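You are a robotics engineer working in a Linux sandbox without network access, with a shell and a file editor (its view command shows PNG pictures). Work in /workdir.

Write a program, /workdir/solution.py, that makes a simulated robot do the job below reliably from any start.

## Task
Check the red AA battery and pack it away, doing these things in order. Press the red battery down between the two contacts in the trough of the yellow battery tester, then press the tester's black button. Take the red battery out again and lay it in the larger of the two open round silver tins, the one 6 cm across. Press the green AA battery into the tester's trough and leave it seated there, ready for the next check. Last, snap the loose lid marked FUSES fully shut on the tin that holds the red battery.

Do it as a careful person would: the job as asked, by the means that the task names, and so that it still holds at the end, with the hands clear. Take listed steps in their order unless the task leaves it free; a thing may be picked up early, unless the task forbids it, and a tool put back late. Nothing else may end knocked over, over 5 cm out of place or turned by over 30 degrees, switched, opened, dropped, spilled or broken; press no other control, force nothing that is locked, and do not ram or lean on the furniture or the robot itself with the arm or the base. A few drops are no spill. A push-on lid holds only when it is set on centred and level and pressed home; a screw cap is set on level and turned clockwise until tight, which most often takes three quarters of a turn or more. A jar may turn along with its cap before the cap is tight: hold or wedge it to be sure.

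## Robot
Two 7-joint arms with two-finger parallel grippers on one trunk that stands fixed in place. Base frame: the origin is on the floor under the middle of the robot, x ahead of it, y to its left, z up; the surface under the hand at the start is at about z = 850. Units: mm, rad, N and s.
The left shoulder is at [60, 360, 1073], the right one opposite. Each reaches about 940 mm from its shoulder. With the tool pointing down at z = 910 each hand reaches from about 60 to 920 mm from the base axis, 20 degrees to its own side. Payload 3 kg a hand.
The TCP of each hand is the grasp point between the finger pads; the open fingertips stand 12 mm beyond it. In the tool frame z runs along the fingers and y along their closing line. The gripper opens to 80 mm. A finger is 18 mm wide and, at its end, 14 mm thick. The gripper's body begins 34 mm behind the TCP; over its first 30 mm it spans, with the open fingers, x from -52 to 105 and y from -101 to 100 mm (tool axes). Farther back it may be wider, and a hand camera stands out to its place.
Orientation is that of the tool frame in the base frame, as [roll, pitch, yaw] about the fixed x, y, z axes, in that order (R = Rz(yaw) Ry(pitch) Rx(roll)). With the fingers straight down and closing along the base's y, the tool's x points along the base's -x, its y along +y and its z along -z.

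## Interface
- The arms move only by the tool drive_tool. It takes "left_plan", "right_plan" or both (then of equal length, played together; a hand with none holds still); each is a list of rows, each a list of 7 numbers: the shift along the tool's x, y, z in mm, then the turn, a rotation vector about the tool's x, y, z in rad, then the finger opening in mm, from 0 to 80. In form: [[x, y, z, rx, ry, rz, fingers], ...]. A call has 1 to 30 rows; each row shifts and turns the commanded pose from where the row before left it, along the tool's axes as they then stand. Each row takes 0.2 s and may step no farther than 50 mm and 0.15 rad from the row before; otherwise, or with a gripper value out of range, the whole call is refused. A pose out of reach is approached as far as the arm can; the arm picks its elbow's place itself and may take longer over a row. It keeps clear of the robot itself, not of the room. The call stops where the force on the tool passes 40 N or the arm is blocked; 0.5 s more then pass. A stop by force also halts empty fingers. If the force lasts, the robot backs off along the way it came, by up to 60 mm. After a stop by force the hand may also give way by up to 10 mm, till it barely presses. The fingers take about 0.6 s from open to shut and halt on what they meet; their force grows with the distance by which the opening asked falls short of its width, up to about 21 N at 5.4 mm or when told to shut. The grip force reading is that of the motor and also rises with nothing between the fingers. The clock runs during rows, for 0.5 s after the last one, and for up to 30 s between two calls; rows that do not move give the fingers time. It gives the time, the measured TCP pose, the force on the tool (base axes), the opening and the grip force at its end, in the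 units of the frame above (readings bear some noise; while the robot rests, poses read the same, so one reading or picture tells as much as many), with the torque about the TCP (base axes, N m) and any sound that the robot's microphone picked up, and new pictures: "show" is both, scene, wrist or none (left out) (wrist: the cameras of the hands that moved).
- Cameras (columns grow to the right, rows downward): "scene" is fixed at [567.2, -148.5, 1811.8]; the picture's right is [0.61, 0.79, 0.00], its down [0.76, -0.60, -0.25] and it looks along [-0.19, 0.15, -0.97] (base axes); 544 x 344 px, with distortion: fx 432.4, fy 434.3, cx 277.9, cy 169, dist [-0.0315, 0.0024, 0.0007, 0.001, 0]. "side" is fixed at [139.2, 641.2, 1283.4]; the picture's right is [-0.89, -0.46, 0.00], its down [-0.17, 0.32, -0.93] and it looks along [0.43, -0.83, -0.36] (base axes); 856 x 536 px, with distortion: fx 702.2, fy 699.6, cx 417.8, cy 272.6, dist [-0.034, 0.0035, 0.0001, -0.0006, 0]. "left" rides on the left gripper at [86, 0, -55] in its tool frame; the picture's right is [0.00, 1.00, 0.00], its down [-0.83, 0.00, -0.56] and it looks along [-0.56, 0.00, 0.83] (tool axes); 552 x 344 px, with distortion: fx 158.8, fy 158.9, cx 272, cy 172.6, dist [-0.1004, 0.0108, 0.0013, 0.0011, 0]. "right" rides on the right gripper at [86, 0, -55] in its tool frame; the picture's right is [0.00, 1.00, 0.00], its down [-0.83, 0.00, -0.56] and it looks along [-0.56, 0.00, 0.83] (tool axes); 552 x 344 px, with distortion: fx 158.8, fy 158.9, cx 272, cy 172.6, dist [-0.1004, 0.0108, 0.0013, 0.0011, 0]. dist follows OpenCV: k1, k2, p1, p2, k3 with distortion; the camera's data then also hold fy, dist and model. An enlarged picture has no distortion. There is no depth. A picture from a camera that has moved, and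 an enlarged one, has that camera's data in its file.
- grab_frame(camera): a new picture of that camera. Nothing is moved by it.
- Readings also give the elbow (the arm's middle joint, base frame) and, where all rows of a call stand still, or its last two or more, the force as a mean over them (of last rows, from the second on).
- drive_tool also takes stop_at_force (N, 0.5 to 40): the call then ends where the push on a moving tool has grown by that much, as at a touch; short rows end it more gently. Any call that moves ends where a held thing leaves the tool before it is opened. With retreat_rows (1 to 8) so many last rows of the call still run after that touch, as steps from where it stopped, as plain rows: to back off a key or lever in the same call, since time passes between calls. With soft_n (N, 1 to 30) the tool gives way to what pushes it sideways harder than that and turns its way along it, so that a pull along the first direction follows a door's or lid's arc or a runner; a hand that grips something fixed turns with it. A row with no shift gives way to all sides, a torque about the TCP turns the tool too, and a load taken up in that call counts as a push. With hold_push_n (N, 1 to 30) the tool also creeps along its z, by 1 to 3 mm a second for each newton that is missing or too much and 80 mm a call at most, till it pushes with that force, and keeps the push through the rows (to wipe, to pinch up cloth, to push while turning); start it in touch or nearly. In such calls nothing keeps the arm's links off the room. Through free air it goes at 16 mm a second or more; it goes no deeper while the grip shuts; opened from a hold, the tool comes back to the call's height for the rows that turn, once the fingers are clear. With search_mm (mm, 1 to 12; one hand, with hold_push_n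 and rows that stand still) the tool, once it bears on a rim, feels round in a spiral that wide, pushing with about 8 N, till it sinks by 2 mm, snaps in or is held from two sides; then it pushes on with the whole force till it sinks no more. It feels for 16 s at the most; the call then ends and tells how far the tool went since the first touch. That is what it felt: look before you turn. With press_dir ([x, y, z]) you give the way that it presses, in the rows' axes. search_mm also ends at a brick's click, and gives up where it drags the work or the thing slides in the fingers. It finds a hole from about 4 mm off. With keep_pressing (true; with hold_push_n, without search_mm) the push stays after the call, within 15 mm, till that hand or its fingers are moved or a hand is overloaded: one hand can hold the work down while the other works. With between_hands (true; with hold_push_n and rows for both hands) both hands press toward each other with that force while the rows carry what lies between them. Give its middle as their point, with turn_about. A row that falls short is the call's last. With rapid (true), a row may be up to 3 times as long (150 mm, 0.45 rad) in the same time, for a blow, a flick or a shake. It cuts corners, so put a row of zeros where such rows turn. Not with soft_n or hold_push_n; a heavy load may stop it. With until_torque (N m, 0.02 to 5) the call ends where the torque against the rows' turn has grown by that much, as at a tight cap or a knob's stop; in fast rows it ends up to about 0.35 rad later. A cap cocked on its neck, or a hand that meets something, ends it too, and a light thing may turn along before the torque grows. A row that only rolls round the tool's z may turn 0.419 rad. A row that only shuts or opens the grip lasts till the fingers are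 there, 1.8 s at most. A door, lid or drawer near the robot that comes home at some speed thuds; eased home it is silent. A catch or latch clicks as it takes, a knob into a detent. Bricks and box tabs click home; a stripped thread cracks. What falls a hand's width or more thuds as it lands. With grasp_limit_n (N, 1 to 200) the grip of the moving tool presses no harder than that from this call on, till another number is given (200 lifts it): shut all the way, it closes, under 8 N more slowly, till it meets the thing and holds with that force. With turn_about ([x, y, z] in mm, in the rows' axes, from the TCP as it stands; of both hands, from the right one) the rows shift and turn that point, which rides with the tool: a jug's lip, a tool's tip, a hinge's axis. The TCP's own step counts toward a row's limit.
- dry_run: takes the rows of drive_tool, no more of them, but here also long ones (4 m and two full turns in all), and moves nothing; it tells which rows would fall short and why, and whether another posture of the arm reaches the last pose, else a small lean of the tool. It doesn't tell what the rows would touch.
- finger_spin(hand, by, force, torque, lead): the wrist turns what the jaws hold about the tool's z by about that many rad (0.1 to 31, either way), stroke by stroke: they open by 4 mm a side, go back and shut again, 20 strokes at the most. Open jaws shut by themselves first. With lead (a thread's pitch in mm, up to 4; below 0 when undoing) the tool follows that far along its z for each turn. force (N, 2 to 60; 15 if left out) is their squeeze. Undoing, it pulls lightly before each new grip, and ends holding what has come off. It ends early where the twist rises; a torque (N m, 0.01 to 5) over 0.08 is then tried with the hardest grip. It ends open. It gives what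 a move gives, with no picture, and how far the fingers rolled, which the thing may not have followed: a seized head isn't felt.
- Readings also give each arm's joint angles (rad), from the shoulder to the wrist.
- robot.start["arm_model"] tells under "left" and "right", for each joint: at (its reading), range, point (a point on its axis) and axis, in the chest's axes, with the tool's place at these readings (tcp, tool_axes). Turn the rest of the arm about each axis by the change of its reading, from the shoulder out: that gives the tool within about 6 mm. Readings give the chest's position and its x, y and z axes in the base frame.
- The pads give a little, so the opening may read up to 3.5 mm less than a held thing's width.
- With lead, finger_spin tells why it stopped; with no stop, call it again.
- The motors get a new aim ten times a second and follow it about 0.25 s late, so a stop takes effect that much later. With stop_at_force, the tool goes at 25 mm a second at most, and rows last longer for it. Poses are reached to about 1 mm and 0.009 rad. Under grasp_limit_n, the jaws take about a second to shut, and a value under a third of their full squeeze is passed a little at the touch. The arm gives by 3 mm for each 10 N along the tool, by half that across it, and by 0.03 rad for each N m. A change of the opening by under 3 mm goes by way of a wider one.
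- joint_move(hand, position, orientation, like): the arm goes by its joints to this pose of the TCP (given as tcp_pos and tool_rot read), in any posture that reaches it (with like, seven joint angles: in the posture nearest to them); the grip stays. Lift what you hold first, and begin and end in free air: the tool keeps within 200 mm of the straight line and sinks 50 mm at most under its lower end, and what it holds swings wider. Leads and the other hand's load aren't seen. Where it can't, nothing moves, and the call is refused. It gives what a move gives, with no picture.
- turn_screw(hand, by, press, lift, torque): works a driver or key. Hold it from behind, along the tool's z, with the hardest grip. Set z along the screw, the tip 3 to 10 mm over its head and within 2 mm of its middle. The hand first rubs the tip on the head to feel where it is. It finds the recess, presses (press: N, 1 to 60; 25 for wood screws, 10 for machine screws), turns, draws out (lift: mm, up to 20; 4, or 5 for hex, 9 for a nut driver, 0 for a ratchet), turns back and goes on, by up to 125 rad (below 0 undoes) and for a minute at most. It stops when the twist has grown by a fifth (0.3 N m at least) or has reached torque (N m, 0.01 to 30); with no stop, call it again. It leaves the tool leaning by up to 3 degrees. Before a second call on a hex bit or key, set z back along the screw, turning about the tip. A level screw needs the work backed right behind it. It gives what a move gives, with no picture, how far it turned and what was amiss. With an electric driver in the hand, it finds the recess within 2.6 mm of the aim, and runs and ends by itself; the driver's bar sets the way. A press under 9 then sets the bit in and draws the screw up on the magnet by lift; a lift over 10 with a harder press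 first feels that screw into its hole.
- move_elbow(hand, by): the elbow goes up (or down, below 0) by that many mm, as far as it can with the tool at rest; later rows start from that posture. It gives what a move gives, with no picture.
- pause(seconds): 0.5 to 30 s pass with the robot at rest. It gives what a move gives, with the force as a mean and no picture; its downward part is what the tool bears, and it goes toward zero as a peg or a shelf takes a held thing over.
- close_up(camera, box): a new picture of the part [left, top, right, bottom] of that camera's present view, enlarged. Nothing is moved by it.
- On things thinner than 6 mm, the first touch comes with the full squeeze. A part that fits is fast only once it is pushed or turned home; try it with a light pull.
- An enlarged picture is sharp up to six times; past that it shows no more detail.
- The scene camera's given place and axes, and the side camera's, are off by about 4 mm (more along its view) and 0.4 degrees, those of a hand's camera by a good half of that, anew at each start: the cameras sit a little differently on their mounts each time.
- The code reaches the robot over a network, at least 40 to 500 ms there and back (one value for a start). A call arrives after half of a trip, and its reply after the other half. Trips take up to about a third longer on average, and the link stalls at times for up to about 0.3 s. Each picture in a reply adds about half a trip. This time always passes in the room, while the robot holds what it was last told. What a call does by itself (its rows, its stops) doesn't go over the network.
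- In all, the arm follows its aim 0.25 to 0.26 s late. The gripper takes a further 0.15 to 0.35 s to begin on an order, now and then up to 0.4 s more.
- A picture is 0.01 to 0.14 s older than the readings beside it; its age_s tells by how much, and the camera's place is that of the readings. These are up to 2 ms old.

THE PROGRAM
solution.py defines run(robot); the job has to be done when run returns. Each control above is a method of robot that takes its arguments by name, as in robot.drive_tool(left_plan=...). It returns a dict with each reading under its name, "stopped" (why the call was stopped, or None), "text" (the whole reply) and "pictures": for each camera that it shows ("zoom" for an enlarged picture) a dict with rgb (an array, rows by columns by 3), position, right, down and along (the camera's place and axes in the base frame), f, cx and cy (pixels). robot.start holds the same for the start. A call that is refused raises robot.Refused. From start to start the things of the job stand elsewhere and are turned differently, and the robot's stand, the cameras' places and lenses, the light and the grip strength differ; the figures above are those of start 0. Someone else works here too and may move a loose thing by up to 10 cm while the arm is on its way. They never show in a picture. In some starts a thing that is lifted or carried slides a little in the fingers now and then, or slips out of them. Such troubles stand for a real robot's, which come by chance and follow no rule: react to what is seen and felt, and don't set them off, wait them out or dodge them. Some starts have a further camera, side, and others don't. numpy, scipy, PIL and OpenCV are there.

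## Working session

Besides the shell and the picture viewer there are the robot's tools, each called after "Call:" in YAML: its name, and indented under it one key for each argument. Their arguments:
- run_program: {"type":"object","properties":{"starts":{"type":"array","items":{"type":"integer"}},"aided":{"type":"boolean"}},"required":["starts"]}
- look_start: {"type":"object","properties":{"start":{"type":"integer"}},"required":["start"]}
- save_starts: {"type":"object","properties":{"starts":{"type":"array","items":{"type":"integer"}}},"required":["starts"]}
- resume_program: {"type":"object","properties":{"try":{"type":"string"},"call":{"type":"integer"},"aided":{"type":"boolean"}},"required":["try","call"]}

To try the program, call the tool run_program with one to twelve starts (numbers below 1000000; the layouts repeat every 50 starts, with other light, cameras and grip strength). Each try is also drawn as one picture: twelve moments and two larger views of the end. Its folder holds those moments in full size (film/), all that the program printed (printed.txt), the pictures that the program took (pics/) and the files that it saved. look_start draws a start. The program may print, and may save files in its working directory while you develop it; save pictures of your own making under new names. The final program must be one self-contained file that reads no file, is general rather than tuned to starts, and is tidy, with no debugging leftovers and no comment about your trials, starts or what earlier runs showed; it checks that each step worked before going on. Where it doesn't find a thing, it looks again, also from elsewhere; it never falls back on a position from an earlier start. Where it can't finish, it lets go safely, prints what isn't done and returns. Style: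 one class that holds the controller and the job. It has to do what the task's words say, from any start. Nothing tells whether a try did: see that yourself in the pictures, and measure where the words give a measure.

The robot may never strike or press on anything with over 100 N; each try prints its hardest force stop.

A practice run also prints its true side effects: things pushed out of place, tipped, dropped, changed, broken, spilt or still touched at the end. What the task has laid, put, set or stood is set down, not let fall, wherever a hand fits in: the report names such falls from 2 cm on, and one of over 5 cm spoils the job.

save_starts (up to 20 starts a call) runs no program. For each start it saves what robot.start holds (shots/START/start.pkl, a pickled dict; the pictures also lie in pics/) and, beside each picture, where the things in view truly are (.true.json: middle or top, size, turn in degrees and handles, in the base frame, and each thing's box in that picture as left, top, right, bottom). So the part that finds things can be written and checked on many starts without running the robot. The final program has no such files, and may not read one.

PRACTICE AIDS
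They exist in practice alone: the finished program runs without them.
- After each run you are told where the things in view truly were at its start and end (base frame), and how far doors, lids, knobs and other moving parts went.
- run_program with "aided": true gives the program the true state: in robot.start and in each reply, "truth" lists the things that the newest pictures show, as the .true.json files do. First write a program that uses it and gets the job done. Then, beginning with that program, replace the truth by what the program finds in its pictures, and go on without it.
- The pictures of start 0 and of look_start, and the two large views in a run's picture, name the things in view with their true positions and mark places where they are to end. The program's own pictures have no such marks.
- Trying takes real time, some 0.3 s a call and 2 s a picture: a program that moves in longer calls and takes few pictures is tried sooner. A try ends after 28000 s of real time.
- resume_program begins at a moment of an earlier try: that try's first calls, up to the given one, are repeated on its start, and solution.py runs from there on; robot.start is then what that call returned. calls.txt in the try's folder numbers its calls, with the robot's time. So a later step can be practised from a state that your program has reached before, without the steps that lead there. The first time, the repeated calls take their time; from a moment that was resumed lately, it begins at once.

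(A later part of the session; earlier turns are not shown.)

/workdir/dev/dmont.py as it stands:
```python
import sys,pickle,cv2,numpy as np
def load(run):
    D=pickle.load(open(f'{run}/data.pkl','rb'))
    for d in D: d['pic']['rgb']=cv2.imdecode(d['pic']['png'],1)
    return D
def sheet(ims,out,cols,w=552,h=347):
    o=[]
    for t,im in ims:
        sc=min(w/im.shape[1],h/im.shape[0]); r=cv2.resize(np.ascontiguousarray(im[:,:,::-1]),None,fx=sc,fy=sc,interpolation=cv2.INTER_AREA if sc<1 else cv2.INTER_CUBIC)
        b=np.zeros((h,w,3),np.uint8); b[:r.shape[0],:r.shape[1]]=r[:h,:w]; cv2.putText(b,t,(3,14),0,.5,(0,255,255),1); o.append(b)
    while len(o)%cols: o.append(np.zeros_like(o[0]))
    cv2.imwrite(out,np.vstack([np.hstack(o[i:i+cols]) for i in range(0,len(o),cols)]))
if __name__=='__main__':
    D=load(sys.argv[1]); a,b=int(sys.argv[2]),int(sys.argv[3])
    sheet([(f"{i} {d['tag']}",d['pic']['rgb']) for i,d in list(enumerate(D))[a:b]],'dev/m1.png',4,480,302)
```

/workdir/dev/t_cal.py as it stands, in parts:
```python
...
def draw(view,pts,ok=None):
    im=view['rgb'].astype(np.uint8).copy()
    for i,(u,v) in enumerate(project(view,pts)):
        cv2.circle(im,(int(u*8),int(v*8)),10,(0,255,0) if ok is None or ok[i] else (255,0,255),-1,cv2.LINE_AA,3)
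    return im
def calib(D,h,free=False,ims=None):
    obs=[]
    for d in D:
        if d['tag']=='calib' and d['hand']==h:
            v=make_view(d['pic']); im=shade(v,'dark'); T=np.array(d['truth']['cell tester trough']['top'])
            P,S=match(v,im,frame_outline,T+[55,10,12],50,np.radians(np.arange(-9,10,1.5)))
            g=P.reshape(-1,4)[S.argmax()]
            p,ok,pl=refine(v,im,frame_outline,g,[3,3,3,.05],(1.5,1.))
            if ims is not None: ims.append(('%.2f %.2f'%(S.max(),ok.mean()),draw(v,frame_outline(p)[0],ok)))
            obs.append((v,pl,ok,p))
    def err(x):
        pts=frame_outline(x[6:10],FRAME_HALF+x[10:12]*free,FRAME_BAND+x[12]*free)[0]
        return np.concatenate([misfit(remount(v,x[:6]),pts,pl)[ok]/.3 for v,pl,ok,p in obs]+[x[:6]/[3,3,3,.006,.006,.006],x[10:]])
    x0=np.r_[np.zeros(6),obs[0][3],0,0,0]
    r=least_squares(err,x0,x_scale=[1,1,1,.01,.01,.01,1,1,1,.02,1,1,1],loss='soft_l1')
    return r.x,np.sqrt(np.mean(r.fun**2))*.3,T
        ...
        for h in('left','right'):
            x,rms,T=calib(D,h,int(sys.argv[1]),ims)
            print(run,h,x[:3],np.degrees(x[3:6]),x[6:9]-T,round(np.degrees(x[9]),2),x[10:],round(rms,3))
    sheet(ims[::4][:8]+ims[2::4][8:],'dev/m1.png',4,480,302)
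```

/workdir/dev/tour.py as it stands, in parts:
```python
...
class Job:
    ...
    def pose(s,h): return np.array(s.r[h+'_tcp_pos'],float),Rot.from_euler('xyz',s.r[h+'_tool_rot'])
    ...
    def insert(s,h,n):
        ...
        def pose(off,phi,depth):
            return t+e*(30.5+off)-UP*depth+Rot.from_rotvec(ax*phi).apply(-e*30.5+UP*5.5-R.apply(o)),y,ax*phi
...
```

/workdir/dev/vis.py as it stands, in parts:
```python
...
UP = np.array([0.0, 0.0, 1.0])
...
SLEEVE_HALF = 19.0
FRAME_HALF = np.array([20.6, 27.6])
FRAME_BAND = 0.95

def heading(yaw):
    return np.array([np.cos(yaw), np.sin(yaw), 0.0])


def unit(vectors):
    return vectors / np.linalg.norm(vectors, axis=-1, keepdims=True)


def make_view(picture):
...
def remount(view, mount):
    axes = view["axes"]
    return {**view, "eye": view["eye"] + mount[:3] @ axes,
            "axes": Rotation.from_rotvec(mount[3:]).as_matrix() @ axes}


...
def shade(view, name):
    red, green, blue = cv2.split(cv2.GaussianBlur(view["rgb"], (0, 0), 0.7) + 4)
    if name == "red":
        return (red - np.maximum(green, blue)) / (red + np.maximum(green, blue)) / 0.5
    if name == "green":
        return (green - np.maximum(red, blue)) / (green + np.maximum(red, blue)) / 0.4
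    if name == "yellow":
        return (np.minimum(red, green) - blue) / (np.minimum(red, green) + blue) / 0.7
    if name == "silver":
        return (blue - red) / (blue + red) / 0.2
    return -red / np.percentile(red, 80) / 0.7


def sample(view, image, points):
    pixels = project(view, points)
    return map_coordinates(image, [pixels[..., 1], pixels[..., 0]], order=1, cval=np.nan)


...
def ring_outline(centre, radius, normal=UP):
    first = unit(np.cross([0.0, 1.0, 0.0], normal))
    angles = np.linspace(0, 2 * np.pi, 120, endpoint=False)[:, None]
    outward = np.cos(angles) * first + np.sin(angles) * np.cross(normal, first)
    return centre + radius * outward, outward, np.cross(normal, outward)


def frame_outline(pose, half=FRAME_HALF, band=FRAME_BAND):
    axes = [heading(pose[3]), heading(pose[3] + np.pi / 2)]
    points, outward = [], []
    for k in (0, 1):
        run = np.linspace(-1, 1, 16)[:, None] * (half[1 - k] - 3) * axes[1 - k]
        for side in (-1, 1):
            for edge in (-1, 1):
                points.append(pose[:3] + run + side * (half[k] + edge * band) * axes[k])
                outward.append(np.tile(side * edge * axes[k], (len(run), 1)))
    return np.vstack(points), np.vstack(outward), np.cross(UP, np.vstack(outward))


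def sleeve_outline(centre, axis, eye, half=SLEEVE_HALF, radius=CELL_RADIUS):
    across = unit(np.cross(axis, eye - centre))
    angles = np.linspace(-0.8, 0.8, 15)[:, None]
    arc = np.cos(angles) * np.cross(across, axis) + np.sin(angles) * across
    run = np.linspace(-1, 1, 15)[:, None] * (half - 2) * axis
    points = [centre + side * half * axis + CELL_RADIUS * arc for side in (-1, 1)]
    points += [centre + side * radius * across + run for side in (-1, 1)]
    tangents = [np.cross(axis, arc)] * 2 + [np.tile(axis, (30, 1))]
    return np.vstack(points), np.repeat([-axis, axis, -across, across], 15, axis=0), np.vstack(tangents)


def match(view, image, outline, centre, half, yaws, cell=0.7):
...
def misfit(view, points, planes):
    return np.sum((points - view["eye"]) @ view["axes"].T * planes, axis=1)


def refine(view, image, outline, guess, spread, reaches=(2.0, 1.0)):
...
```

View /workdir/dev/m1.png

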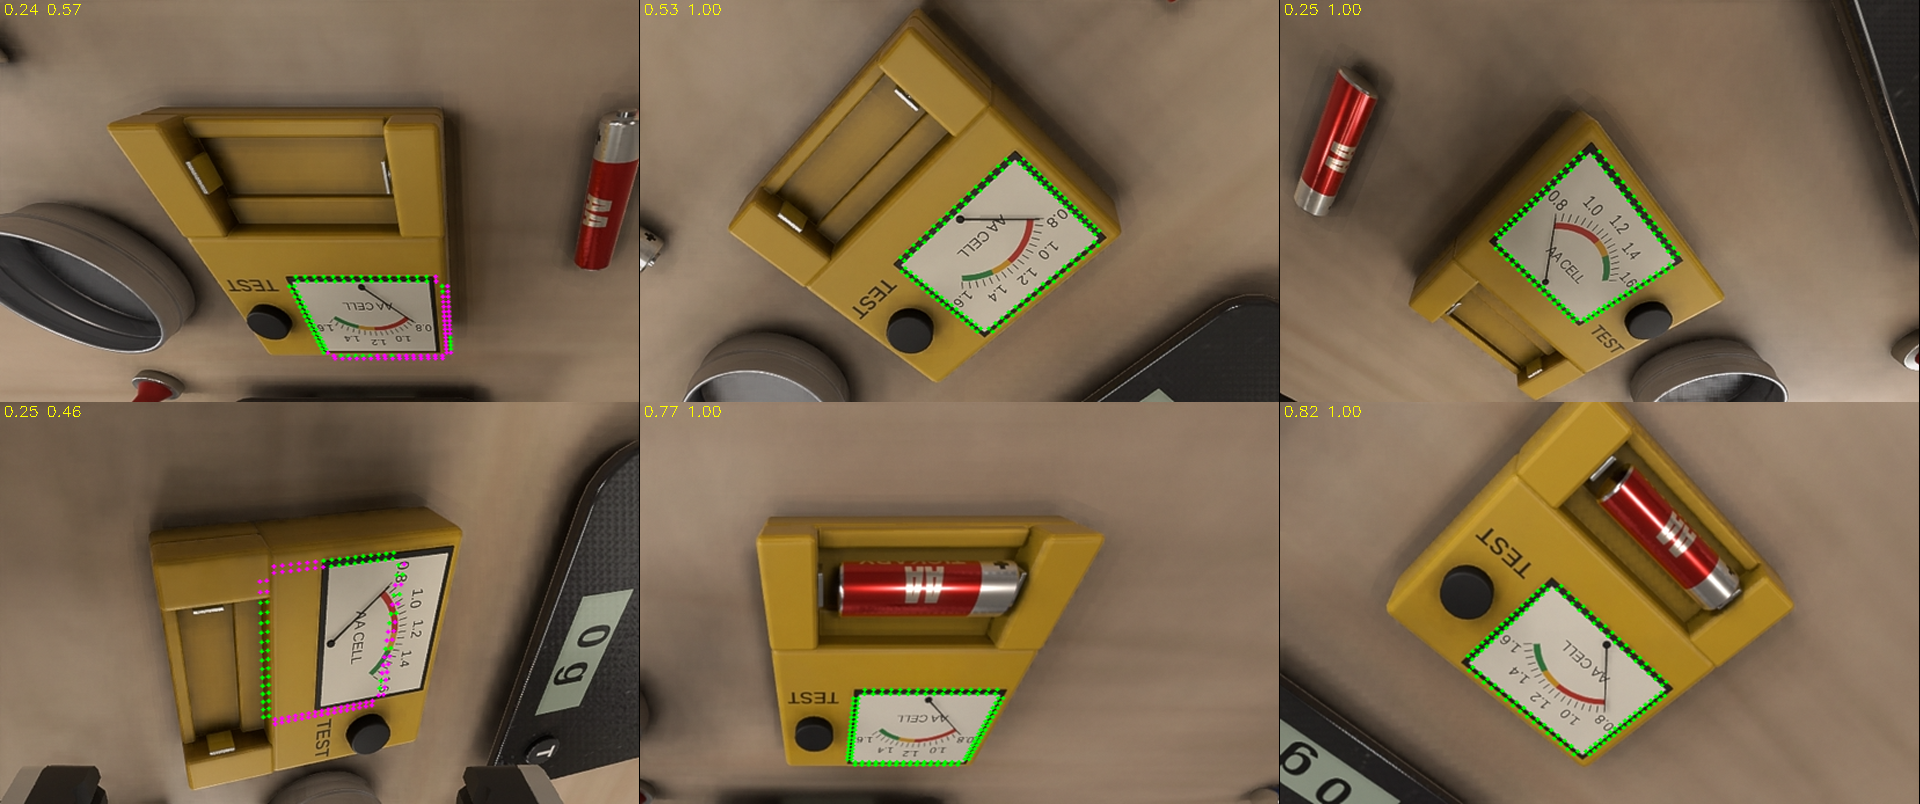

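```bash
cd /workdir && python3 - <<'E'
t=open('dev/vis.py').read()
a=t.index("def frame_outline"); b=t.index("def sleeve_outline")
t=t[:a]+'''def dial_outline(pose, half=DIAL_HALF):
    axes = [heading(pose[3]), heading(pose[3] + np.pi / 2)]
    run = np.linspace(-1, 1, 25)[:, None]
    sides = [(k, side) for k in (0, 1) for side in (-1, 1)]
    points = [side * half[k] * axes[k] + run * (half[1 - k] - 2) * axes[1 - k] for k, side in sides]
    outward = np.repeat([side * axes[k] for k, side in sides], len(run), axis=0)
    return pose[:3] + np.vstack(points), outward, np.cross(UP, outward)


'''+t[b:]
t=t.replace("FRAME_HALF = np.array([20.6, 27.6])\nFRAME_BAND = 0.95","DIAL_HALF = np.array([19.0, 26.0])")
t=t.replace("    return -red / np.percentile(red, 80) / 0.7","    return blue / np.percentile(blue, 90)")
open('dev/vis.py','w').write(t)
t=open('dev/t_cal.py').read()
t=t.replace("frame_outline(x[6:10],FRAME_HALF+x[10:12]*free,FRAME_BAND+x[12]*free)","dial_outline(x[6:10],DIAL_HALF+x[10:12]*free)").replace('frame_outline','dial_outline').replace("'dark'","'white'").replace("np.arange(-9,10,1.5)","np.arange(-9,10,3)")
t=t.replace("obs.append((v,pl,ok,p))","obs.append((v,pl,ok,p)); sc.append((round(S.max(),2),ok.mean()))").replace("obs=[]","obs=[]; sc=[]").replace("*.3,T\n","*.3,T,np.min(sc,0)\n").replace("x,rms,T=","x,rms,T,sc=").replace("x[10:],round(rms,3))","x[10:12],round(rms,3),sc)")
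open('dev/t_cal.py','w').write(t)
E
python3 dev/t_cal.py 1; python3 dev/t_cal.py 0
```

```text
runs/013_start1 left [-0.61  2.74  1.42] [ 0.   -0.22 -0.09] [53.96 11.13 15.03] 0.08 [0.05 0.09] 0.052 [0.75 1.  ]
runs/013_start1 right [-0.59 -1.55  0.49] [ 0.22 -0.2   0.15] [53.29 11.13 12.51] -0.14 [0.24 0.32] 0.048 [0.8 1. ]
runs/013_start2 left [-0.86 -0.9  -0.66] [-0.23 -0.27  0.39] [54.28 12.24 14.  ] 0.17 [0.13 0.16] 0.052 [0.72 1.  ]
runs/013_start2 right [1.42 1.67 3.07] [-0.18  0.26 -0.34] [53.47 12.02 13.8 ] -0.59 [-0.    0.03] 0.059 [0.74 1.  ]
runs/015_start15 left [-0.45  0.95 -1.72] [-0.1  -0.09 -0.03] [53.66 12.19 14.14] 0.05 [0.07 0.08] 0.05 [0.79 1.  ]
runs/015_start15 right [-0.1  -1.74  1.56] [ 0.06 -0.05  0.04] [53.55 11.59 11.76] -0.15 [0.12 0.15] 0.04 [0.8 1. ]
runs/015_start22 left [0.22 0.32 0.  ] [-0.09 -0.46  0.24] [54.8  11.98 14.48] 0.37 [0.17 0.22] 0.059 [0.72 1.  ]
runs/015_start22 right [1.08 0.65 3.49] [ 0.01  0.07 -0.16] [54.24 11.74 12.84] -0.15 [0.16 0.26] 0.047 [0.71 1.  ]
runs/015_start27 left [-0.14 -2.48 -1.76] [-0.04  0.11 -0.15] [53.61 11.99 13.6 ] -0.16 [0.12 0.13] 0.049 [0.74 1.  ]
runs/015_start27 right [0.23 1.95 1.61] [-0.18  0.02  0.1 ] [53.46 12.43 12.99] 0.11 [0.11 0.15] 0.062 [0.84 1.  ]
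runs/015_start3 left [ 0.8  -0.02  1.33] [ 0.04  0.07 -0.2 ] [54.08 12.43 13.61] 0.11 [0.16 0.2 ] 0.053 [0.74 1.  ]
runs/015_start3 right [ 3.23 -1.55 -0.27] [-0.33  0.42  0.05] [53.75 12.5  12.92] -0.07 [0.08 0.1 ] 0.067 [0.78 1.  ]
runs/015_start4 left [ 0.62  4.85 -3.29] [-0.07  0.    0.07] [54.57 12.19 14.01] 0.07 [0.14 0.14] 0.058 [0.78 1.  ]
runs/015_start4 right [-0.62  0.6   3.73] [-0.05  0.16 -0.11] [53.85 11.92 13.14] 0.04 [0.06 0.1 ] 0.058 [0.74 1.  ]
runs/015_start6 left [ 0.33  0.31 -2.01] [-0.07  0.1  -0.09] [54.04 12.44 13.82] -0.12 [0.13 0.14] 0.05 [0.79 1.  ]
runs/015_start6 right [-0.74 -0.89 -0.89] [-0.15 -0.18  0.2 ] [53.89 11.97 12.36] 0.14 [0.03 0.02] 0.051 [0.85 1.  ]
runs/013_start1 left [-0.64  2.67  1.75] [-0.02 -0.24 -0.05] [53.9  11.3  15.07] 0.13 [0. 0.] 0.054 [0.75 1.  ]
runs/013_start1 right [-0.58 -1.67  1.86] [ 0.13 -0.1  -0.05] [53.08 10.41 12.68] -0.36 [0. 0.] 0.073 [0.8 1. ]
runs/013_start2 left [-0.79 -0.97  0.03] [-0.27 -0.3   0.51] [54.18 12.58 14.14] 0.29 [0. 0.] 0.061 [0.72 1.  ]
runs/013_start2 right [1.44 1.67 3.16] [-0.19  0.26 -0.33] [53.44 11.98 13.81] -0.59 [0. 0.] 0.061 [0.74 1.  ]
runs/015_start15 left [-0.44  0.91 -1.35] [-0.12 -0.11  0.03] [53.61 12.37 14.2 ] 0.12 [0. 0.] 0.052 [0.79 1.  ]
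runs/015_start15 right [-0.12 -1.79  2.21] [ 0.02 -0.01 -0.06] [53.45 11.26 11.85] -0.25 [0. 0.] 0.048 [0.8 1. ]
runs/015_start22 left [0.25 0.23 0.96] [-0.14 -0.53  0.41] [54.67 12.45 14.63] 0.56 [0. 0.] 0.072 [0.72 1.  ]
runs/015_start22 right [1.1  0.51 4.53] [-0.06  0.15 -0.3 ] [54.09 11.19 12.92] -0.31 [0. 0.] 0.068 [0.71 1.  ]
runs/015_start27 left [-0.12 -2.51 -1.14] [-0.09  0.07 -0.04] [53.53 12.29 13.7 ] -0.04 [0. 0.] 0.056 [0.74 1.  ]
runs/015_start27 right [0.22 1.87 2.24] [-0.22  0.07 -0.01] [53.38 12.1  13.09] -0.0 [0. 0.] 0.067 [0.84 1.  ]
runs/015_start3 left [ 0.81 -0.15  2.21] [-0.01  0.01 -0.08] [53.95 12.86 13.72] 0.26 [0. 0.] 0.064 [0.74 1.  ]
runs/015_start3 right [ 3.21 -1.57  0.17] [-0.36  0.45 -0.03] [53.7  12.26 12.99] -0.16 [0. 0.] 0.07 [0.78 1.  ]
runs/015_start4 left [ 0.64  4.75 -2.58] [-0.11 -0.04  0.2 ] [54.48 12.54 14.11] 0.21 [0. 0.] 0.066 [0.78 1.  ]
runs/015_start4 right [-0.6   0.55  4.12] [-0.07  0.19 -0.17] [53.79 11.71 13.2 ] -0.03 [0. 0.] 0.061 [0.74 1.  ]
runs/015_start6 left [ 0.35  0.25 -1.35] [-0.11  0.06  0.02] [53.96 12.76 13.92] 0.0 [0. 0.] 0.057 [0.79 1.  ]
runs/015_start6 right [-0.74 -0.9  -0.76] [-0.16 -0.17  0.18] [53.88 11.9  12.38] 0.11 [0. 0.] 0.052 [0.85 1.  ]
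```

```bash
cd /workdir && cat > /tmp/t.py <<'E'
import sys; sys.path.insert(0,'dev')
from t_cal import *
G=[]
for run in sorted(glob.glob('runs/01[35]*')):
    D=load(run)
    for h in('left','right'):
        obs=[]
        for d in D:
            if d['tag']=='calib' and d['hand']==h:
                v=make_view(d['pic']); im=shade(v,'white'); T=np.array(d['truth']['cell tester trough']['top'])
                P,S=match(v,im,dial_outline,T+[55,10,12],50,np.radians(np.arange(-9,10,3)))
                p,ok,pl=refine(v,im,dial_outline,P.reshape(-1,4)[S.argmax()],[3,3,3,.05],(1.5,1.))
                obs.append((v,pl,ok,p))
        G.append((obs,T,h))
def solve(obs,g):
    def err(x):
        pts=dial_outline(np.r_[0,0,0,0.],DIAL_HALF+g[2:4])[0]
        pts=Rotation.from_rotvec([g[4],g[5],x[9]]).apply(pts)+x[6:9]
        o=[]
        for v,pl,ok,p in obs:
            q=pl.copy(); q[:,2]+=(pl[:,0]*g[0]+pl[:,1]*g[1])/v['focal'][0]
            o.append(misfit(remount(v,x[:6]),pts,q)[ok]/.3)
        return np.concatenate(o+[x[:6]/[3,3,3,.006,.006,.006]])
    r=least_squares(err,np.r_[np.zeros(6),obs[0][3]],x_scale=[1,1,1,.01,.01,.01,1,1,1,.02],method='lm'); return r.x,r.fun
for mask in ([0,0,1,1,0,0],[1,1,1,1,0,0],[1,1,1,1,1,1]):
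    mask=np.array(mask)
    r=least_squares(lambda g:np.concatenate([solve(o,(g-1)*mask*[1,1,1,1,.01,.01])[1] for o,T,h in G]+[(g-1)*.01]),np.ones(6),diff_step=1e-2,max_nfev=4)
    g=(r.x-1)*mask*[1,1,1,1,.01,.01]; print(g.round(4).tolist(),np.sqrt(np.mean(r.fun**2))*.3)
    X=np.array([solve(o,g)[0][6:9]-T for o,T,h in G]); print(X[::2].T); print(X[1::2].T)
E
python3 /tmp/t.py
```

```text
[0.0, 0.0, 0.1149, 0.1488, 0.0, 0.0] 0.056164583305005455
[[53.99 54.27 53.71 54.75 53.62 54.05 54.59 54.05]
 [10.96 12.27 12.06 12.13 11.98 12.55 12.22 12.45]
 [14.98 14.01 14.11 14.53 13.6  13.64 14.01 13.82]]
[[53.18 53.53 53.55 54.16 53.46 53.78 53.87 53.97]
 [10.75 12.31 11.58 11.54 12.44 12.61 12.06 12.23]
 [12.6  13.7  11.76 12.87 12.99 12.89 13.11 12.29]]
[-0.5052, -0.2188, 0.1174, 0.1505, 0.0, 0.0] 0.05515125782086568
[[54.02 54.3  53.74 54.78 53.65 54.08 54.62 54.08]
 [11.03 12.33 12.12 12.19 12.04 12.61 12.29 12.51]
 [14.92 13.96 14.05 14.48 13.55 13.59 13.95 13.77]]
[[53.16 53.52 53.54 54.15 53.45 53.77 53.85 53.96]
 [10.77 12.33 11.61 11.56 12.46 12.63 12.08 12.25]
 [12.67 13.77 11.83 12.93 13.06 12.96 13.17 12.36]]
[-0.4969, -0.1806, 0.1201, 0.1479, 0.0002, 0.0006] 0.055045464213268634
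[[54.01 54.29 53.73 54.77 53.65 54.07 54.61 54.08]
 [11.03 12.33 12.12 12.19 12.04 12.61 12.29 12.51]
 [14.92 13.96 14.06 14.48 13.55 13.59 13.95 13.77]]
[[53.16 53.52 53.53 54.15 53.45 53.76 53.85 53.95]
 [10.78 12.33 11.61 11.56 12.46 12.63 12.08 12.26]
 [12.66 13.76 11.82 12.93 13.05 12.96 13.17 12.35]]
```

```bash
cd /workdir && python3 - <<'E'
t=open('/tmp/t.py').read()
exec(t[:t.index("def solve")])
def solve(obs,T,fz,ff):
    def err(x):
        pts=dial_outline(x[6:10],DIAL_HALF+[.12,.15])[0]
        o=[]
        for v,pl,ok,p in obs:
            q=pl.copy(); q[:,2]+=(pl[:,0]*-.5+pl[:,1]*-.3)/v['focal'][0]; q[:,:2]*=1+x[10]
            o.append(misfit(remount(v,x[:6]),pts,q)[ok]/.3)
        return np.concatenate(o+[x[:6]/[3,3,3,.006,.006,.006],[x[10]/ff,(x[8]-874.7)/fz]])
    r=least_squares(err,np.r_[np.zeros(6),obs[0][3],0],x_scale=[1,1,1,.01,.01,.01,1,1,1,.02,.01],method='lm'); return r.x,np.sqrt(np.mean(r.fun**2))*.3
for o,T,h in G:
    out=''
    for fz,ff in((10,1e-6),(.01,1e-6),(.01,.02),(10,.02)):
        x,r=solve(o,T,fz,ff); out+=f" | {x[6:9]-T} {x[10]*100:.2f} {r:.3f}"
    print(h[0],out)
E
```

```text
l  | [54.02 11.03 14.92] 0.00 0.055 | [53.81 10.98 12.71] 0.00 0.210 | [53.97 11.   12.71] 1.09 0.200 | [54.03 11.03 14.92] 0.03 0.055
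r  | [53.16 10.77 12.67] 0.00 0.061 | [53.17 10.77 12.7 ] 0.00 0.061 | [53.19 10.76 12.7 ] 0.14 0.060 | [53.19 10.76 12.62] 0.19 0.060
l  | [54.3  12.34 13.96] -0.00 0.053 | [54.2  12.32 12.7 ] 0.00 0.124 | [54.27 12.33 12.7 ] 0.59 0.119 | [54.3  12.34 13.96] -0.01 0.053
r  | [53.52 12.33 13.77] -0.00 0.062 | [53.44 12.33 12.7 ] 0.00 0.116 | [53.49 12.33 12.7 ] 0.36 0.114 | [53.49 12.33 13.83] -0.26 0.060
l  | [53.74 12.12 14.06] -0.00 0.047 | [53.61 12.09 12.7 ] 0.00 0.130 | [53.7  12.11 12.7 ] 0.59 0.125 | [53.73 12.12 14.09] -0.13 0.047
r  | [53.54 11.6  11.83] 0.00 0.041 | [53.61 11.6  12.7 ] -0.00 0.089 | [53.54 11.61 12.7 ] -0.39 0.086 | [53.56 11.6  11.79] 0.16 0.040
l  | [54.78 12.19 14.49] -0.00 0.064 | [54.59 12.14 12.71] 0.00 0.172 | [54.7  12.16 12.71] 0.73 0.167 | [54.76 12.19 14.53] -0.17 0.063
r  | [54.15 11.56 12.93] -0.00 0.055 | [54.12 11.56 12.7 ] 0.00 0.059 | [54.14 11.56 12.7 ] 0.11 0.058 | [54.15 11.56 12.93] -0.01 0.055
l  | [53.66 12.05 13.55] 0.00 0.054 | [53.59 12.04 12.7 ] 0.00 0.093 | [53.66 12.05 12.7 ] 0.53 0.088 | [53.67 12.05 13.53] 0.09 0.054
r  | [53.45 12.46 13.06] 0.00 0.054 | [53.41 12.46 12.7 ] 0.00 0.062 | [53.47 12.45 12.7 ] 0.41 0.057 | [53.48 12.45 13.  ] 0.25 0.052
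l  | [54.08 12.61 13.59] 0.00 0.059 | [54.01 12.61 12.7 ] 0.00 0.101 | [54.09 12.62 12.7 ] 0.58 0.095 | [54.1  12.62 13.57] 0.11 0.058
r  | [53.77 12.62 12.97] -0.00 0.061 | [53.74 12.63 12.7 ] 0.00 0.065 | [53.76 12.63 12.7 ] 0.11 0.065 | [53.77 12.63 12.98] -0.04 0.061
l  | [54.62 12.29 13.96] -0.00 0.058 | [54.49 12.27 12.7 ] 0.00 0.127 | [54.54 12.28 12.7 ] 0.29 0.126 | [54.57 12.28 14.05] -0.40 0.054
r  | [53.86 12.08 13.17] 0.00 0.053 | [53.81 12.09 12.7 ] 0.00 0.067 | [53.87 12.08 12.7 ] 0.41 0.063 | [53.88 12.07 13.13] 0.19 0.051
l  | [54.09 12.51 13.77] 0.00 0.051 | [53.98 12.49 12.7 ] 0.00 0.110 | [54.07 12.51 12.7 ] 0.58 0.105 | [54.09 12.51 13.77] 0.00 0.051
r  | [53.96 12.25 12.36] -0.00 0.051 | [53.99 12.24 12.7 ] -0.00 0.059 | [53.95 12.25 12.7 ] -0.25 0.057 | [53.95 12.25 12.38] -0.07 0.051
```

```bash
cd /workdir && sed -i 's/DIAL_HALF = .*/DIAL_HALF = np.array([19.1, 26.15])/' dev/vis.py && cat > dev/t_bat.py <<'E'
import sys,glob,time,os,pickle; sys.path.insert(0,'dev')
from vis import *
from dmont import *
from t_cal import draw
np.set_printoptions(precision=2,suppress=True,linewidth=200)
def mount(D,h):
    obs=[]
    for d in D:
        if d['tag']=='calib' and d['hand']==h:
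            v=make_view(d['pic']); im=shade(v,'white'); T=np.array(d['truth']['cell tester trough']['top'])
            P,S=match(v,im,dial_outline,T+[54,12,12.6],50,np.radians(np.arange(-9,10,3)))
            p,ok,pl=refine(v,im,dial_outline,P.reshape(-1,4)[S.argmax()],[3,3,3,.05],(1.5,1.)); obs.append((v,pl,ok,p))
    def err(x):
        pts=dial_outline(np.r_[x[6:8],874.6,x[8]])[0]
        return np.concatenate([misfit(remount(v,x[:6]),pts,pl)[ok]/1.5 for v,pl,ok,p in obs]+[x[:6]/[3,3,3,.006,.006,.006]])
    return least_squares(err,np.r_[np.zeros(6),obs[0][3][[0,1,3]]],x_scale=[1,1,1,.01,.01,.01,1,1,.02]).x[:6]
def runs():
    for run in sorted(glob.glob('runs/01[35]*')):
        D=load(run); M={h:mount(D,h) for h in('left','right')}
        for d in D:
            d['v']=remount(make_view(d['pic']),M[d['hand']]); d['R']=Rotation.from_euler('xyz',d['rot']); d['p']=np.array(d['tcp'])
        yield run[-7:],D
if __name__=='__main__':
    ims=[]; rows={}
    for run,D in runs():
        for d in D:
            w=d['tag'].split(); n=[x for x in w if x in('red','green')]
            if not n or not (w[0]=='survey' or ' '.join(w[1:]) in('far','hover','in trough','in trough lean','in tin')): continue
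            n=n[0]; t=d['truth'][n]; c=np.array(t['centre']); c[2]={857:857.25,869:869.25}.get(c[2],c[2]); v=d['v']; im=shade(v,n)
            f=lambda p: sleeve_outline(p[:3],heading(p[3]),v['eye'])
            P,S=match(v,im,f,c,50,np.radians(np.arange(0,180,6))); g=P.reshape(-1,4)[S.argmax()]
            f2=lambda p: sleeve_outline(p[:3],heading(p[3]),v['eye'],p[4],p[5])
            p,ok,_=refine(v,im,f2,[*g,19,7.],[3,3,.01,.1,2,2])
            e=heading(np.radians(t['yaw'])); dy=(np.degrees(p[3])-t['yaw']+90)%180-90
            si=shade(v,'silver'); a=heading(p[3]); fa=unit(np.cross(unit(np.cross(a,v['eye']-c)),a))
            pts=p[:3]+fa*7.25+np.linspace(21,27,7)[:,None,None]*np.array([1,-1])[:,None]*a
            cap=np.nanmean(sample(v,si,pts),0); cap=(cap[0]-cap[1])*np.sign(a@e)
            k=' '.join(x for x in w if x!=n)
            rows.setdefault(k,[]).append([S.max(),ok.mean(),(p[:3]-c)@e,(p[:3]-c)@np.cross(UP,e),dy,p[4],p[5],cap])
            if ok.mean()<.85: ims.append((f'{run} {d["tag"]} {S.max():.2f} {ok.mean():.2f}',draw(v,f2(p)[0],ok)))
    for k,r in rows.items(): r=np.array(r); print(k,len(r),'\n',np.percentile(r,[0,10,50,90,100],axis=0))
    sheet(ims[:12],'dev/m1.png',4,480,302)
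E
python3 dev/t_bat.py
```

```text
far 18 
 [[ 0.71  0.9   4.59 -0.67 -0.43 18.48  6.45 -1.08]
 [ 0.71  0.93  4.99 -0.53 -0.32 18.52  6.51 -0.73]
 [ 0.74  0.93  5.55  0.08  0.02 18.7   6.7  -0.54]
 [ 0.78  0.97  6.12  0.45  0.45 18.82  6.83 -0.46]
 [ 0.78  1.    6.32  1.19  0.7  18.82  6.9  -0.45]]
hover 18 
 [[  0.03   0.     4.14  -2.31 -17.    18.6    5.43    nan]
 [  0.66   0.82   5.17  -0.43  -0.38  18.62   5.61    nan]
 [  0.71   0.94   5.53   0.07  -0.16  18.82   6.84    nan]
 [  0.74   0.95   6.42   0.55   0.44  19.     6.94    nan]
 [  0.74   0.97  23.35   0.88   0.63  19.     7.      nan]]
in trough 16 
 [[ 0.67  0.8   3.34 -0.71 -0.36 18.16  5.89 -3.39]
 [ 0.7   0.82  3.87 -0.44 -0.27 18.42  5.99 -3.12]
 [ 0.71  0.88  5.44  0.29  0.09 18.59  6.53 -2.  ]
 [ 0.75  0.93  6.11  0.83  0.64 18.81  6.91  0.63]
 [ 0.75  0.97  6.73  1.09  2.09 18.86  6.99  1.06]]
in trough lean 8 
 [[ 0.65  0.87  4.09 -0.69 -0.03 18.47  6.6  -2.97]
 [ 0.66  0.87  4.35 -0.26 -0.01 18.5   6.61 -2.97]
 [ 0.67  0.89  5.    0.16  0.07 18.64  6.66 -2.91]
 [ 0.7   0.96  5.25  0.5   0.37 18.78  6.85 -2.82]
 [ 0.7   0.98  5.39  0.56  0.46 18.79  6.86 -2.77]]
in tin 8 
 [[ 0.59  0.82  4.42 -0.7  -0.58 18.24  6.74 -0.04]
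 [ 0.73  0.9   4.67 -0.58 -0.57 18.54  6.75  0.04]
 [ 0.82  0.97  4.97  0.12 -0.12 18.8   6.86  0.25]
 [ 0.83  0.99  6.49  0.53  1.44 18.92  7.08  0.7 ]
 [ 0.83  1.    8.21  0.62  4.48 18.97  7.15  1.63]]
survey 12 
 [[ 0.67  0.9   4.18 -0.77 -0.41 18.58  6.5  -0.79]
 [ 0.71  0.9   4.99 -0.72 -0.28 18.61  6.5  -0.78]
 [ 0.75  0.95  5.59  0.06  0.14 18.77  6.72 -0.62]
 [ 0.78  1.    6.2   0.49  0.42 18.83  6.85 -0.53]
 [ 0.79  1.    6.51  0.55  0.58 18.87  6.91 -0.43]]/workdir/dev/t_bat.py:37: RuntimeWarning: Mean of empty slice
  cap=np.nanmean(sample(v,si,pts),0); cap=(cap[0]-cap[1])*np.sign(a@e)
```

View /workdir/dev/m1.png

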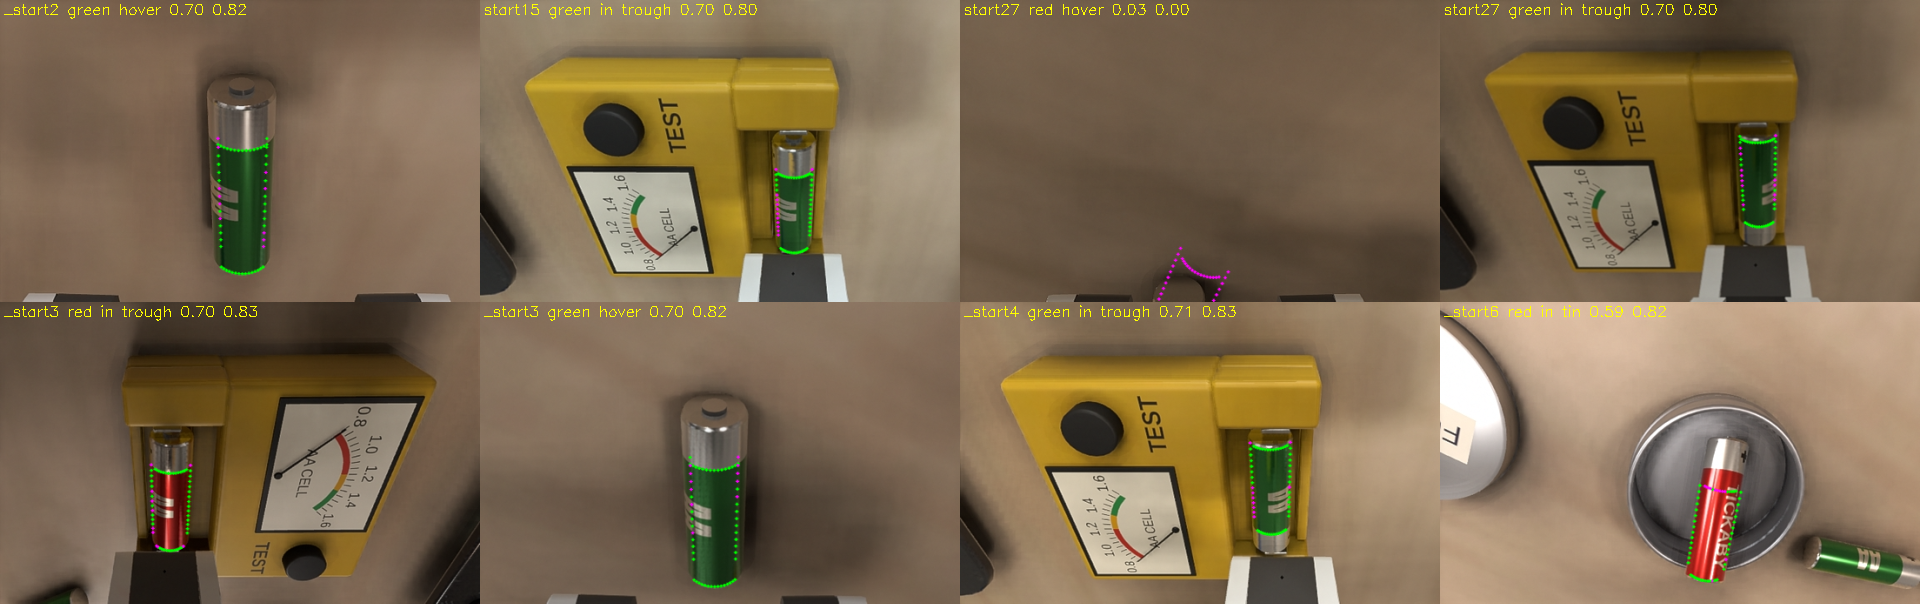

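```bash
cd /workdir && sed -i 's/^SLEEVE_HALF = .*/SLEEVE_HALF = 18.75/; s/radius=CELL_RADIUS):/radius=6.75):/' dev/vis.py && cat > dev/t_hand.py <<'E'
import sys; sys.path.insert(0,'dev')
from t_bat import *
ims=[]; rows={}
for run,D in runs():
    for d in D:
        w=d['tag'].split(); n=w[0]
        if n not in('red','green') or ' '.join(w[1:]) not in('gripped','lifted','over trough','low','out','near tin','over tin') or d['width']<5: continue
        t=d['truth'][n]; v=d['v']; R=d['R']; im=shade(v,n); o=R.inv().apply(np.array(t['centre'])-d['p']); sg=np.sign(heading(np.radians(t['yaw']))@R.apply([1,0,0]))
        def f(p):
            a=R.apply([np.cos(p[2]),0,np.sin(p[2])])*sg
            return sleeve_outline(d['p']+R.apply([p[0],p[4],p[1]])+5.55*a,a,v['eye'],radius=p[3])
        g=[0,12 if w[1] in('out','near') or 'tin' in w else 8,0,6.5,0]
        p,ok,_=refine(v,im,f,g,[2,3,.04,.5,.5],(5,2.5,1))
        rows.setdefault(n+(' tip' if g[1]>10 else ''),[]).append([ok.mean(),ok[:15].mean(),ok[15:30].mean(),p[0]-o[0],p[1]-o[2],np.degrees(p[2]),p[3],p[4]])
        if abs(p[0]-o[0])>1.5 or abs(p[1]-o[2])>1.7: ims.append((f'{run} {d["tag"]} {p[:2]-o[::2]} {ok.mean():.2f}',draw(v,f(p)[0],ok)))
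for k,r in rows.items(): r=np.array(r); print(k,len(r),'\n',np.percentile(r,[0,10,50,90,100],axis=0))
print(len(ims)); 
if ims: sheet(ims[:8],'dev/m1.png',4,480,302)
E
python3 dev/t_hand.py
cat > dev/t_ring.py <<'E'
import sys; sys.path.insert(0,'dev')
from t_bat import *
ims=[]; rows={}
for run,D in runs():
    for d in D:
        tag=d['tag']; v=d['v']; R=d['R']
        if tag in('survey fuse tin','fuse tin far','tin with battery far','tin with battery near','tin at release','red in tin','tin with lid far'): c=np.array(d['truth']['fuse tin']['centre']); c[2]=874; r=30.6
        elif tag in('survey fuse tin lid','fuse tin lid far','lid hover'): c=np.array(d['truth']['fuse tin lid']['centre']); c[2]=861; r=31.2
        elif tag in('closed','lid on'): c=np.array(d['truth']['fuse tin lid']['centre']); c[2]=875.5; r=31.2
        elif tag in('lid gripped','lid lifted','lid near tin','lid over tin'):
            im=shade(v,'silver'); o=R.inv().apply(np.array(d['truth']['fuse tin lid']['centre'])-d['p'])-[0,0,5.3]
            f=lambda p: ring_outline(d['p']+R.apply(p[:3]),31.,R.apply([np.sin(p[3]),0,-np.cos(p[3])]))
            p,ok,_=refine(v,im,f,[0,0,3.5,0],[2,.5,2,.05],(4,2,1))
            rows.setdefault(tag,[]).append([0,ok.mean(),*(p[:3]-o),np.degrees(p[3])])
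            if run[-2:] in('t3','27'): ims.append((f'{run} {tag} {ok.mean():.2f}',draw(v,f(p)[0],ok)))
            continue
        else: continue
        im=shade(v,'silver'); P,S=match(v,im,lambda p:ring_outline(p[:3],r),c,65,[0]); g=P.reshape(-1,4)[S.argmax()]
        f=lambda p: ring_outline(np.r_[p[:2],c[2]],p[2])
        p,ok,_=refine(v,im,f,[*g[:2],r],[3,3,1])
        rows.setdefault(tag,[]).append([S.max(),ok.mean(),*(p[:2]-c[:2]),p[2]])
        if run[-2:]=='t3': ims.append((f'{run} {tag} {S.max():.2f} {ok.mean():.2f}',draw(v,f(p)[0],ok)))
for k,r in rows.items(): r=np.array(r); print(k,len(r),*np.percentile(r,[0,50,100],axis=0))
sheet(ims[:16],'dev/m2.png',4,480,302)
E
python3 dev/t_ring.py
```

```text
red 33 
 [[ 0.53  0.8   0.13 -0.19 -1.05 -0.38  6.78 -0.59]
 [ 0.83  0.89  0.93  0.04 -0.76 -0.12  6.84 -0.17]
 [ 0.88  1.    1.    0.57 -0.2   0.11  7.    0.18]
 [ 0.95  1.    1.    1.36  0.5   0.64  7.21  0.84]
 [ 0.98  1.    1.    1.96  1.03  0.81  7.56  1.1 ]]
red tip 23 
 [[ 0.6   1.    0.   -1.3  -1.3  -0.89  6.39 -0.7 ]
 [ 0.85  1.    1.   -0.38 -0.91 -0.68  6.44 -0.33]
 [ 0.9   1.    1.    1.02 -0.25  0.09  6.67  0.22]
 [ 0.93  1.    1.    1.34  0.58  0.48  6.76  0.64]
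 [ 0.97  1.    1.    1.57  1.4   1.41  6.8   0.83]]
green 32 
 [[ 0.48  0.    0.   -0.56 -3.59 -1.68  5.89 -0.63]
 [ 0.59  1.    0.   -0.08 -1.05 -1.    6.52 -0.48]
 [ 0.87  1.    1.    0.37 -0.22 -0.2   6.82  0.01]
 [ 0.93  1.    1.    1.38  0.37  0.51  7.2   0.52]
 [ 0.97  1.    1.    1.66  0.88  0.99  7.25  0.89]]
8
fuse tin far 2 [ 0.76  0.97 -1.17 -1.03 30.09] [ 0.76  0.97 -0.66 -0.68 30.12] [ 0.77  0.98 -0.14 -0.32 30.14]
fuse tin lid far 2 [ 0.76  1.   -0.64 -0.93 31.15] [ 0.76  1.   -0.26 -0.6  31.18] [ 0.76  1.    0.13 -0.28 31.2 ]
tin with battery far 8 [ 0.67  0.86 -0.98 -1.2  29.92] [ 0.69  0.9  -0.37 -0.1  30.03] [ 0.73  0.94  0.24  0.1  30.23]
tin with battery near 8 [ 0.48  0.66 -1.22 -1.44 30.06] [ 0.49  0.69 -0.67 -0.3  30.15] [ 0.58  0.77 -0.1   0.16 30.36]
red in tin 8 [ 0.66  0.89 -0.66 -1.29 29.97] [ 0.75  0.97 -0.25  0.02 30.06] [ 0.77  0.97  0.26  0.32 30.17]
lid hover 8 [ 0.75  0.98 -1.17 -0.75 30.98] [ 0.77  0.98 -0.5   0.34 31.05] [ 0.78  0.99  0.49  0.69 31.25]
lid gripped 8 [ 0.    0.66  0.18 -0.48 -0.32 -0.62] [ 0.    0.73  0.64  0.16  0.45 -0.26] [ 0.    0.85  1.38  0.69  0.71 -0.  ]
lid lifted 8 [ 0.    0.65 -0.24 -0.75 -0.41 -0.78] [ 0.    0.7   0.72  0.18  0.16 -0.39] [ 0.    0.84  1.09  0.67  0.91 -0.02]
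tin with lid far 8 [ 0.61  0.83 -1.07 -1.05 29.78] [ 0.65  0.83 -0.45  0.3  29.95] [ 0.69  0.89  0.46  0.57 30.1 ]
lid near tin 8 [ 0.    0.64 -0.25 -0.59 -0.63 -1.04] [ 0.    0.68  0.7   0.16  0.3  -0.34] [0.   0.87 1.69 0.81 0.73 0.03]
lid over tin 8 [ 0.    0.61  0.08 -0.73 -0.95 -1.36] [ 0.    0.67  0.78  0.07  0.25 -0.24] [0.   0.82 2.22 0.51 0.63 0.1 ]
lid on 8 [ 0.43  0.46 -0.87 -1.24 30.76] [ 0.77  0.98 -0.04  0.26 31.16] [ 0.79  0.99 13.57  0.86 31.3 ]
closed 8 [ 0.73  0.96 -1.6  -1.18 30.75] [ 0.76  0.98 -0.23  0.53 31.04] [ 0.79  0.98  0.23  1.05 31.19]
survey fuse tin 6 [ 0.76  0.98 -1.69 -0.64 30.13] [ 0.77  1.   -0.69 -0.1  30.21] [ 0.78  1.    0.    0.87 30.41]
survey fuse tin lid 6 [ 0.76  0.98 -1.62 -0.37 31.  ] [ 0.78  0.98 -0.42  0.47 31.14] [ 0.79  1.    0.14  0.86 31.21]
tin at release 6 [ 0.56  0.76 -2.11 -0.56 29.82] [ 0.58  0.78 -0.99 -0.24 29.98] [ 0.62  0.78  0.06 -0.15 30.44]
```

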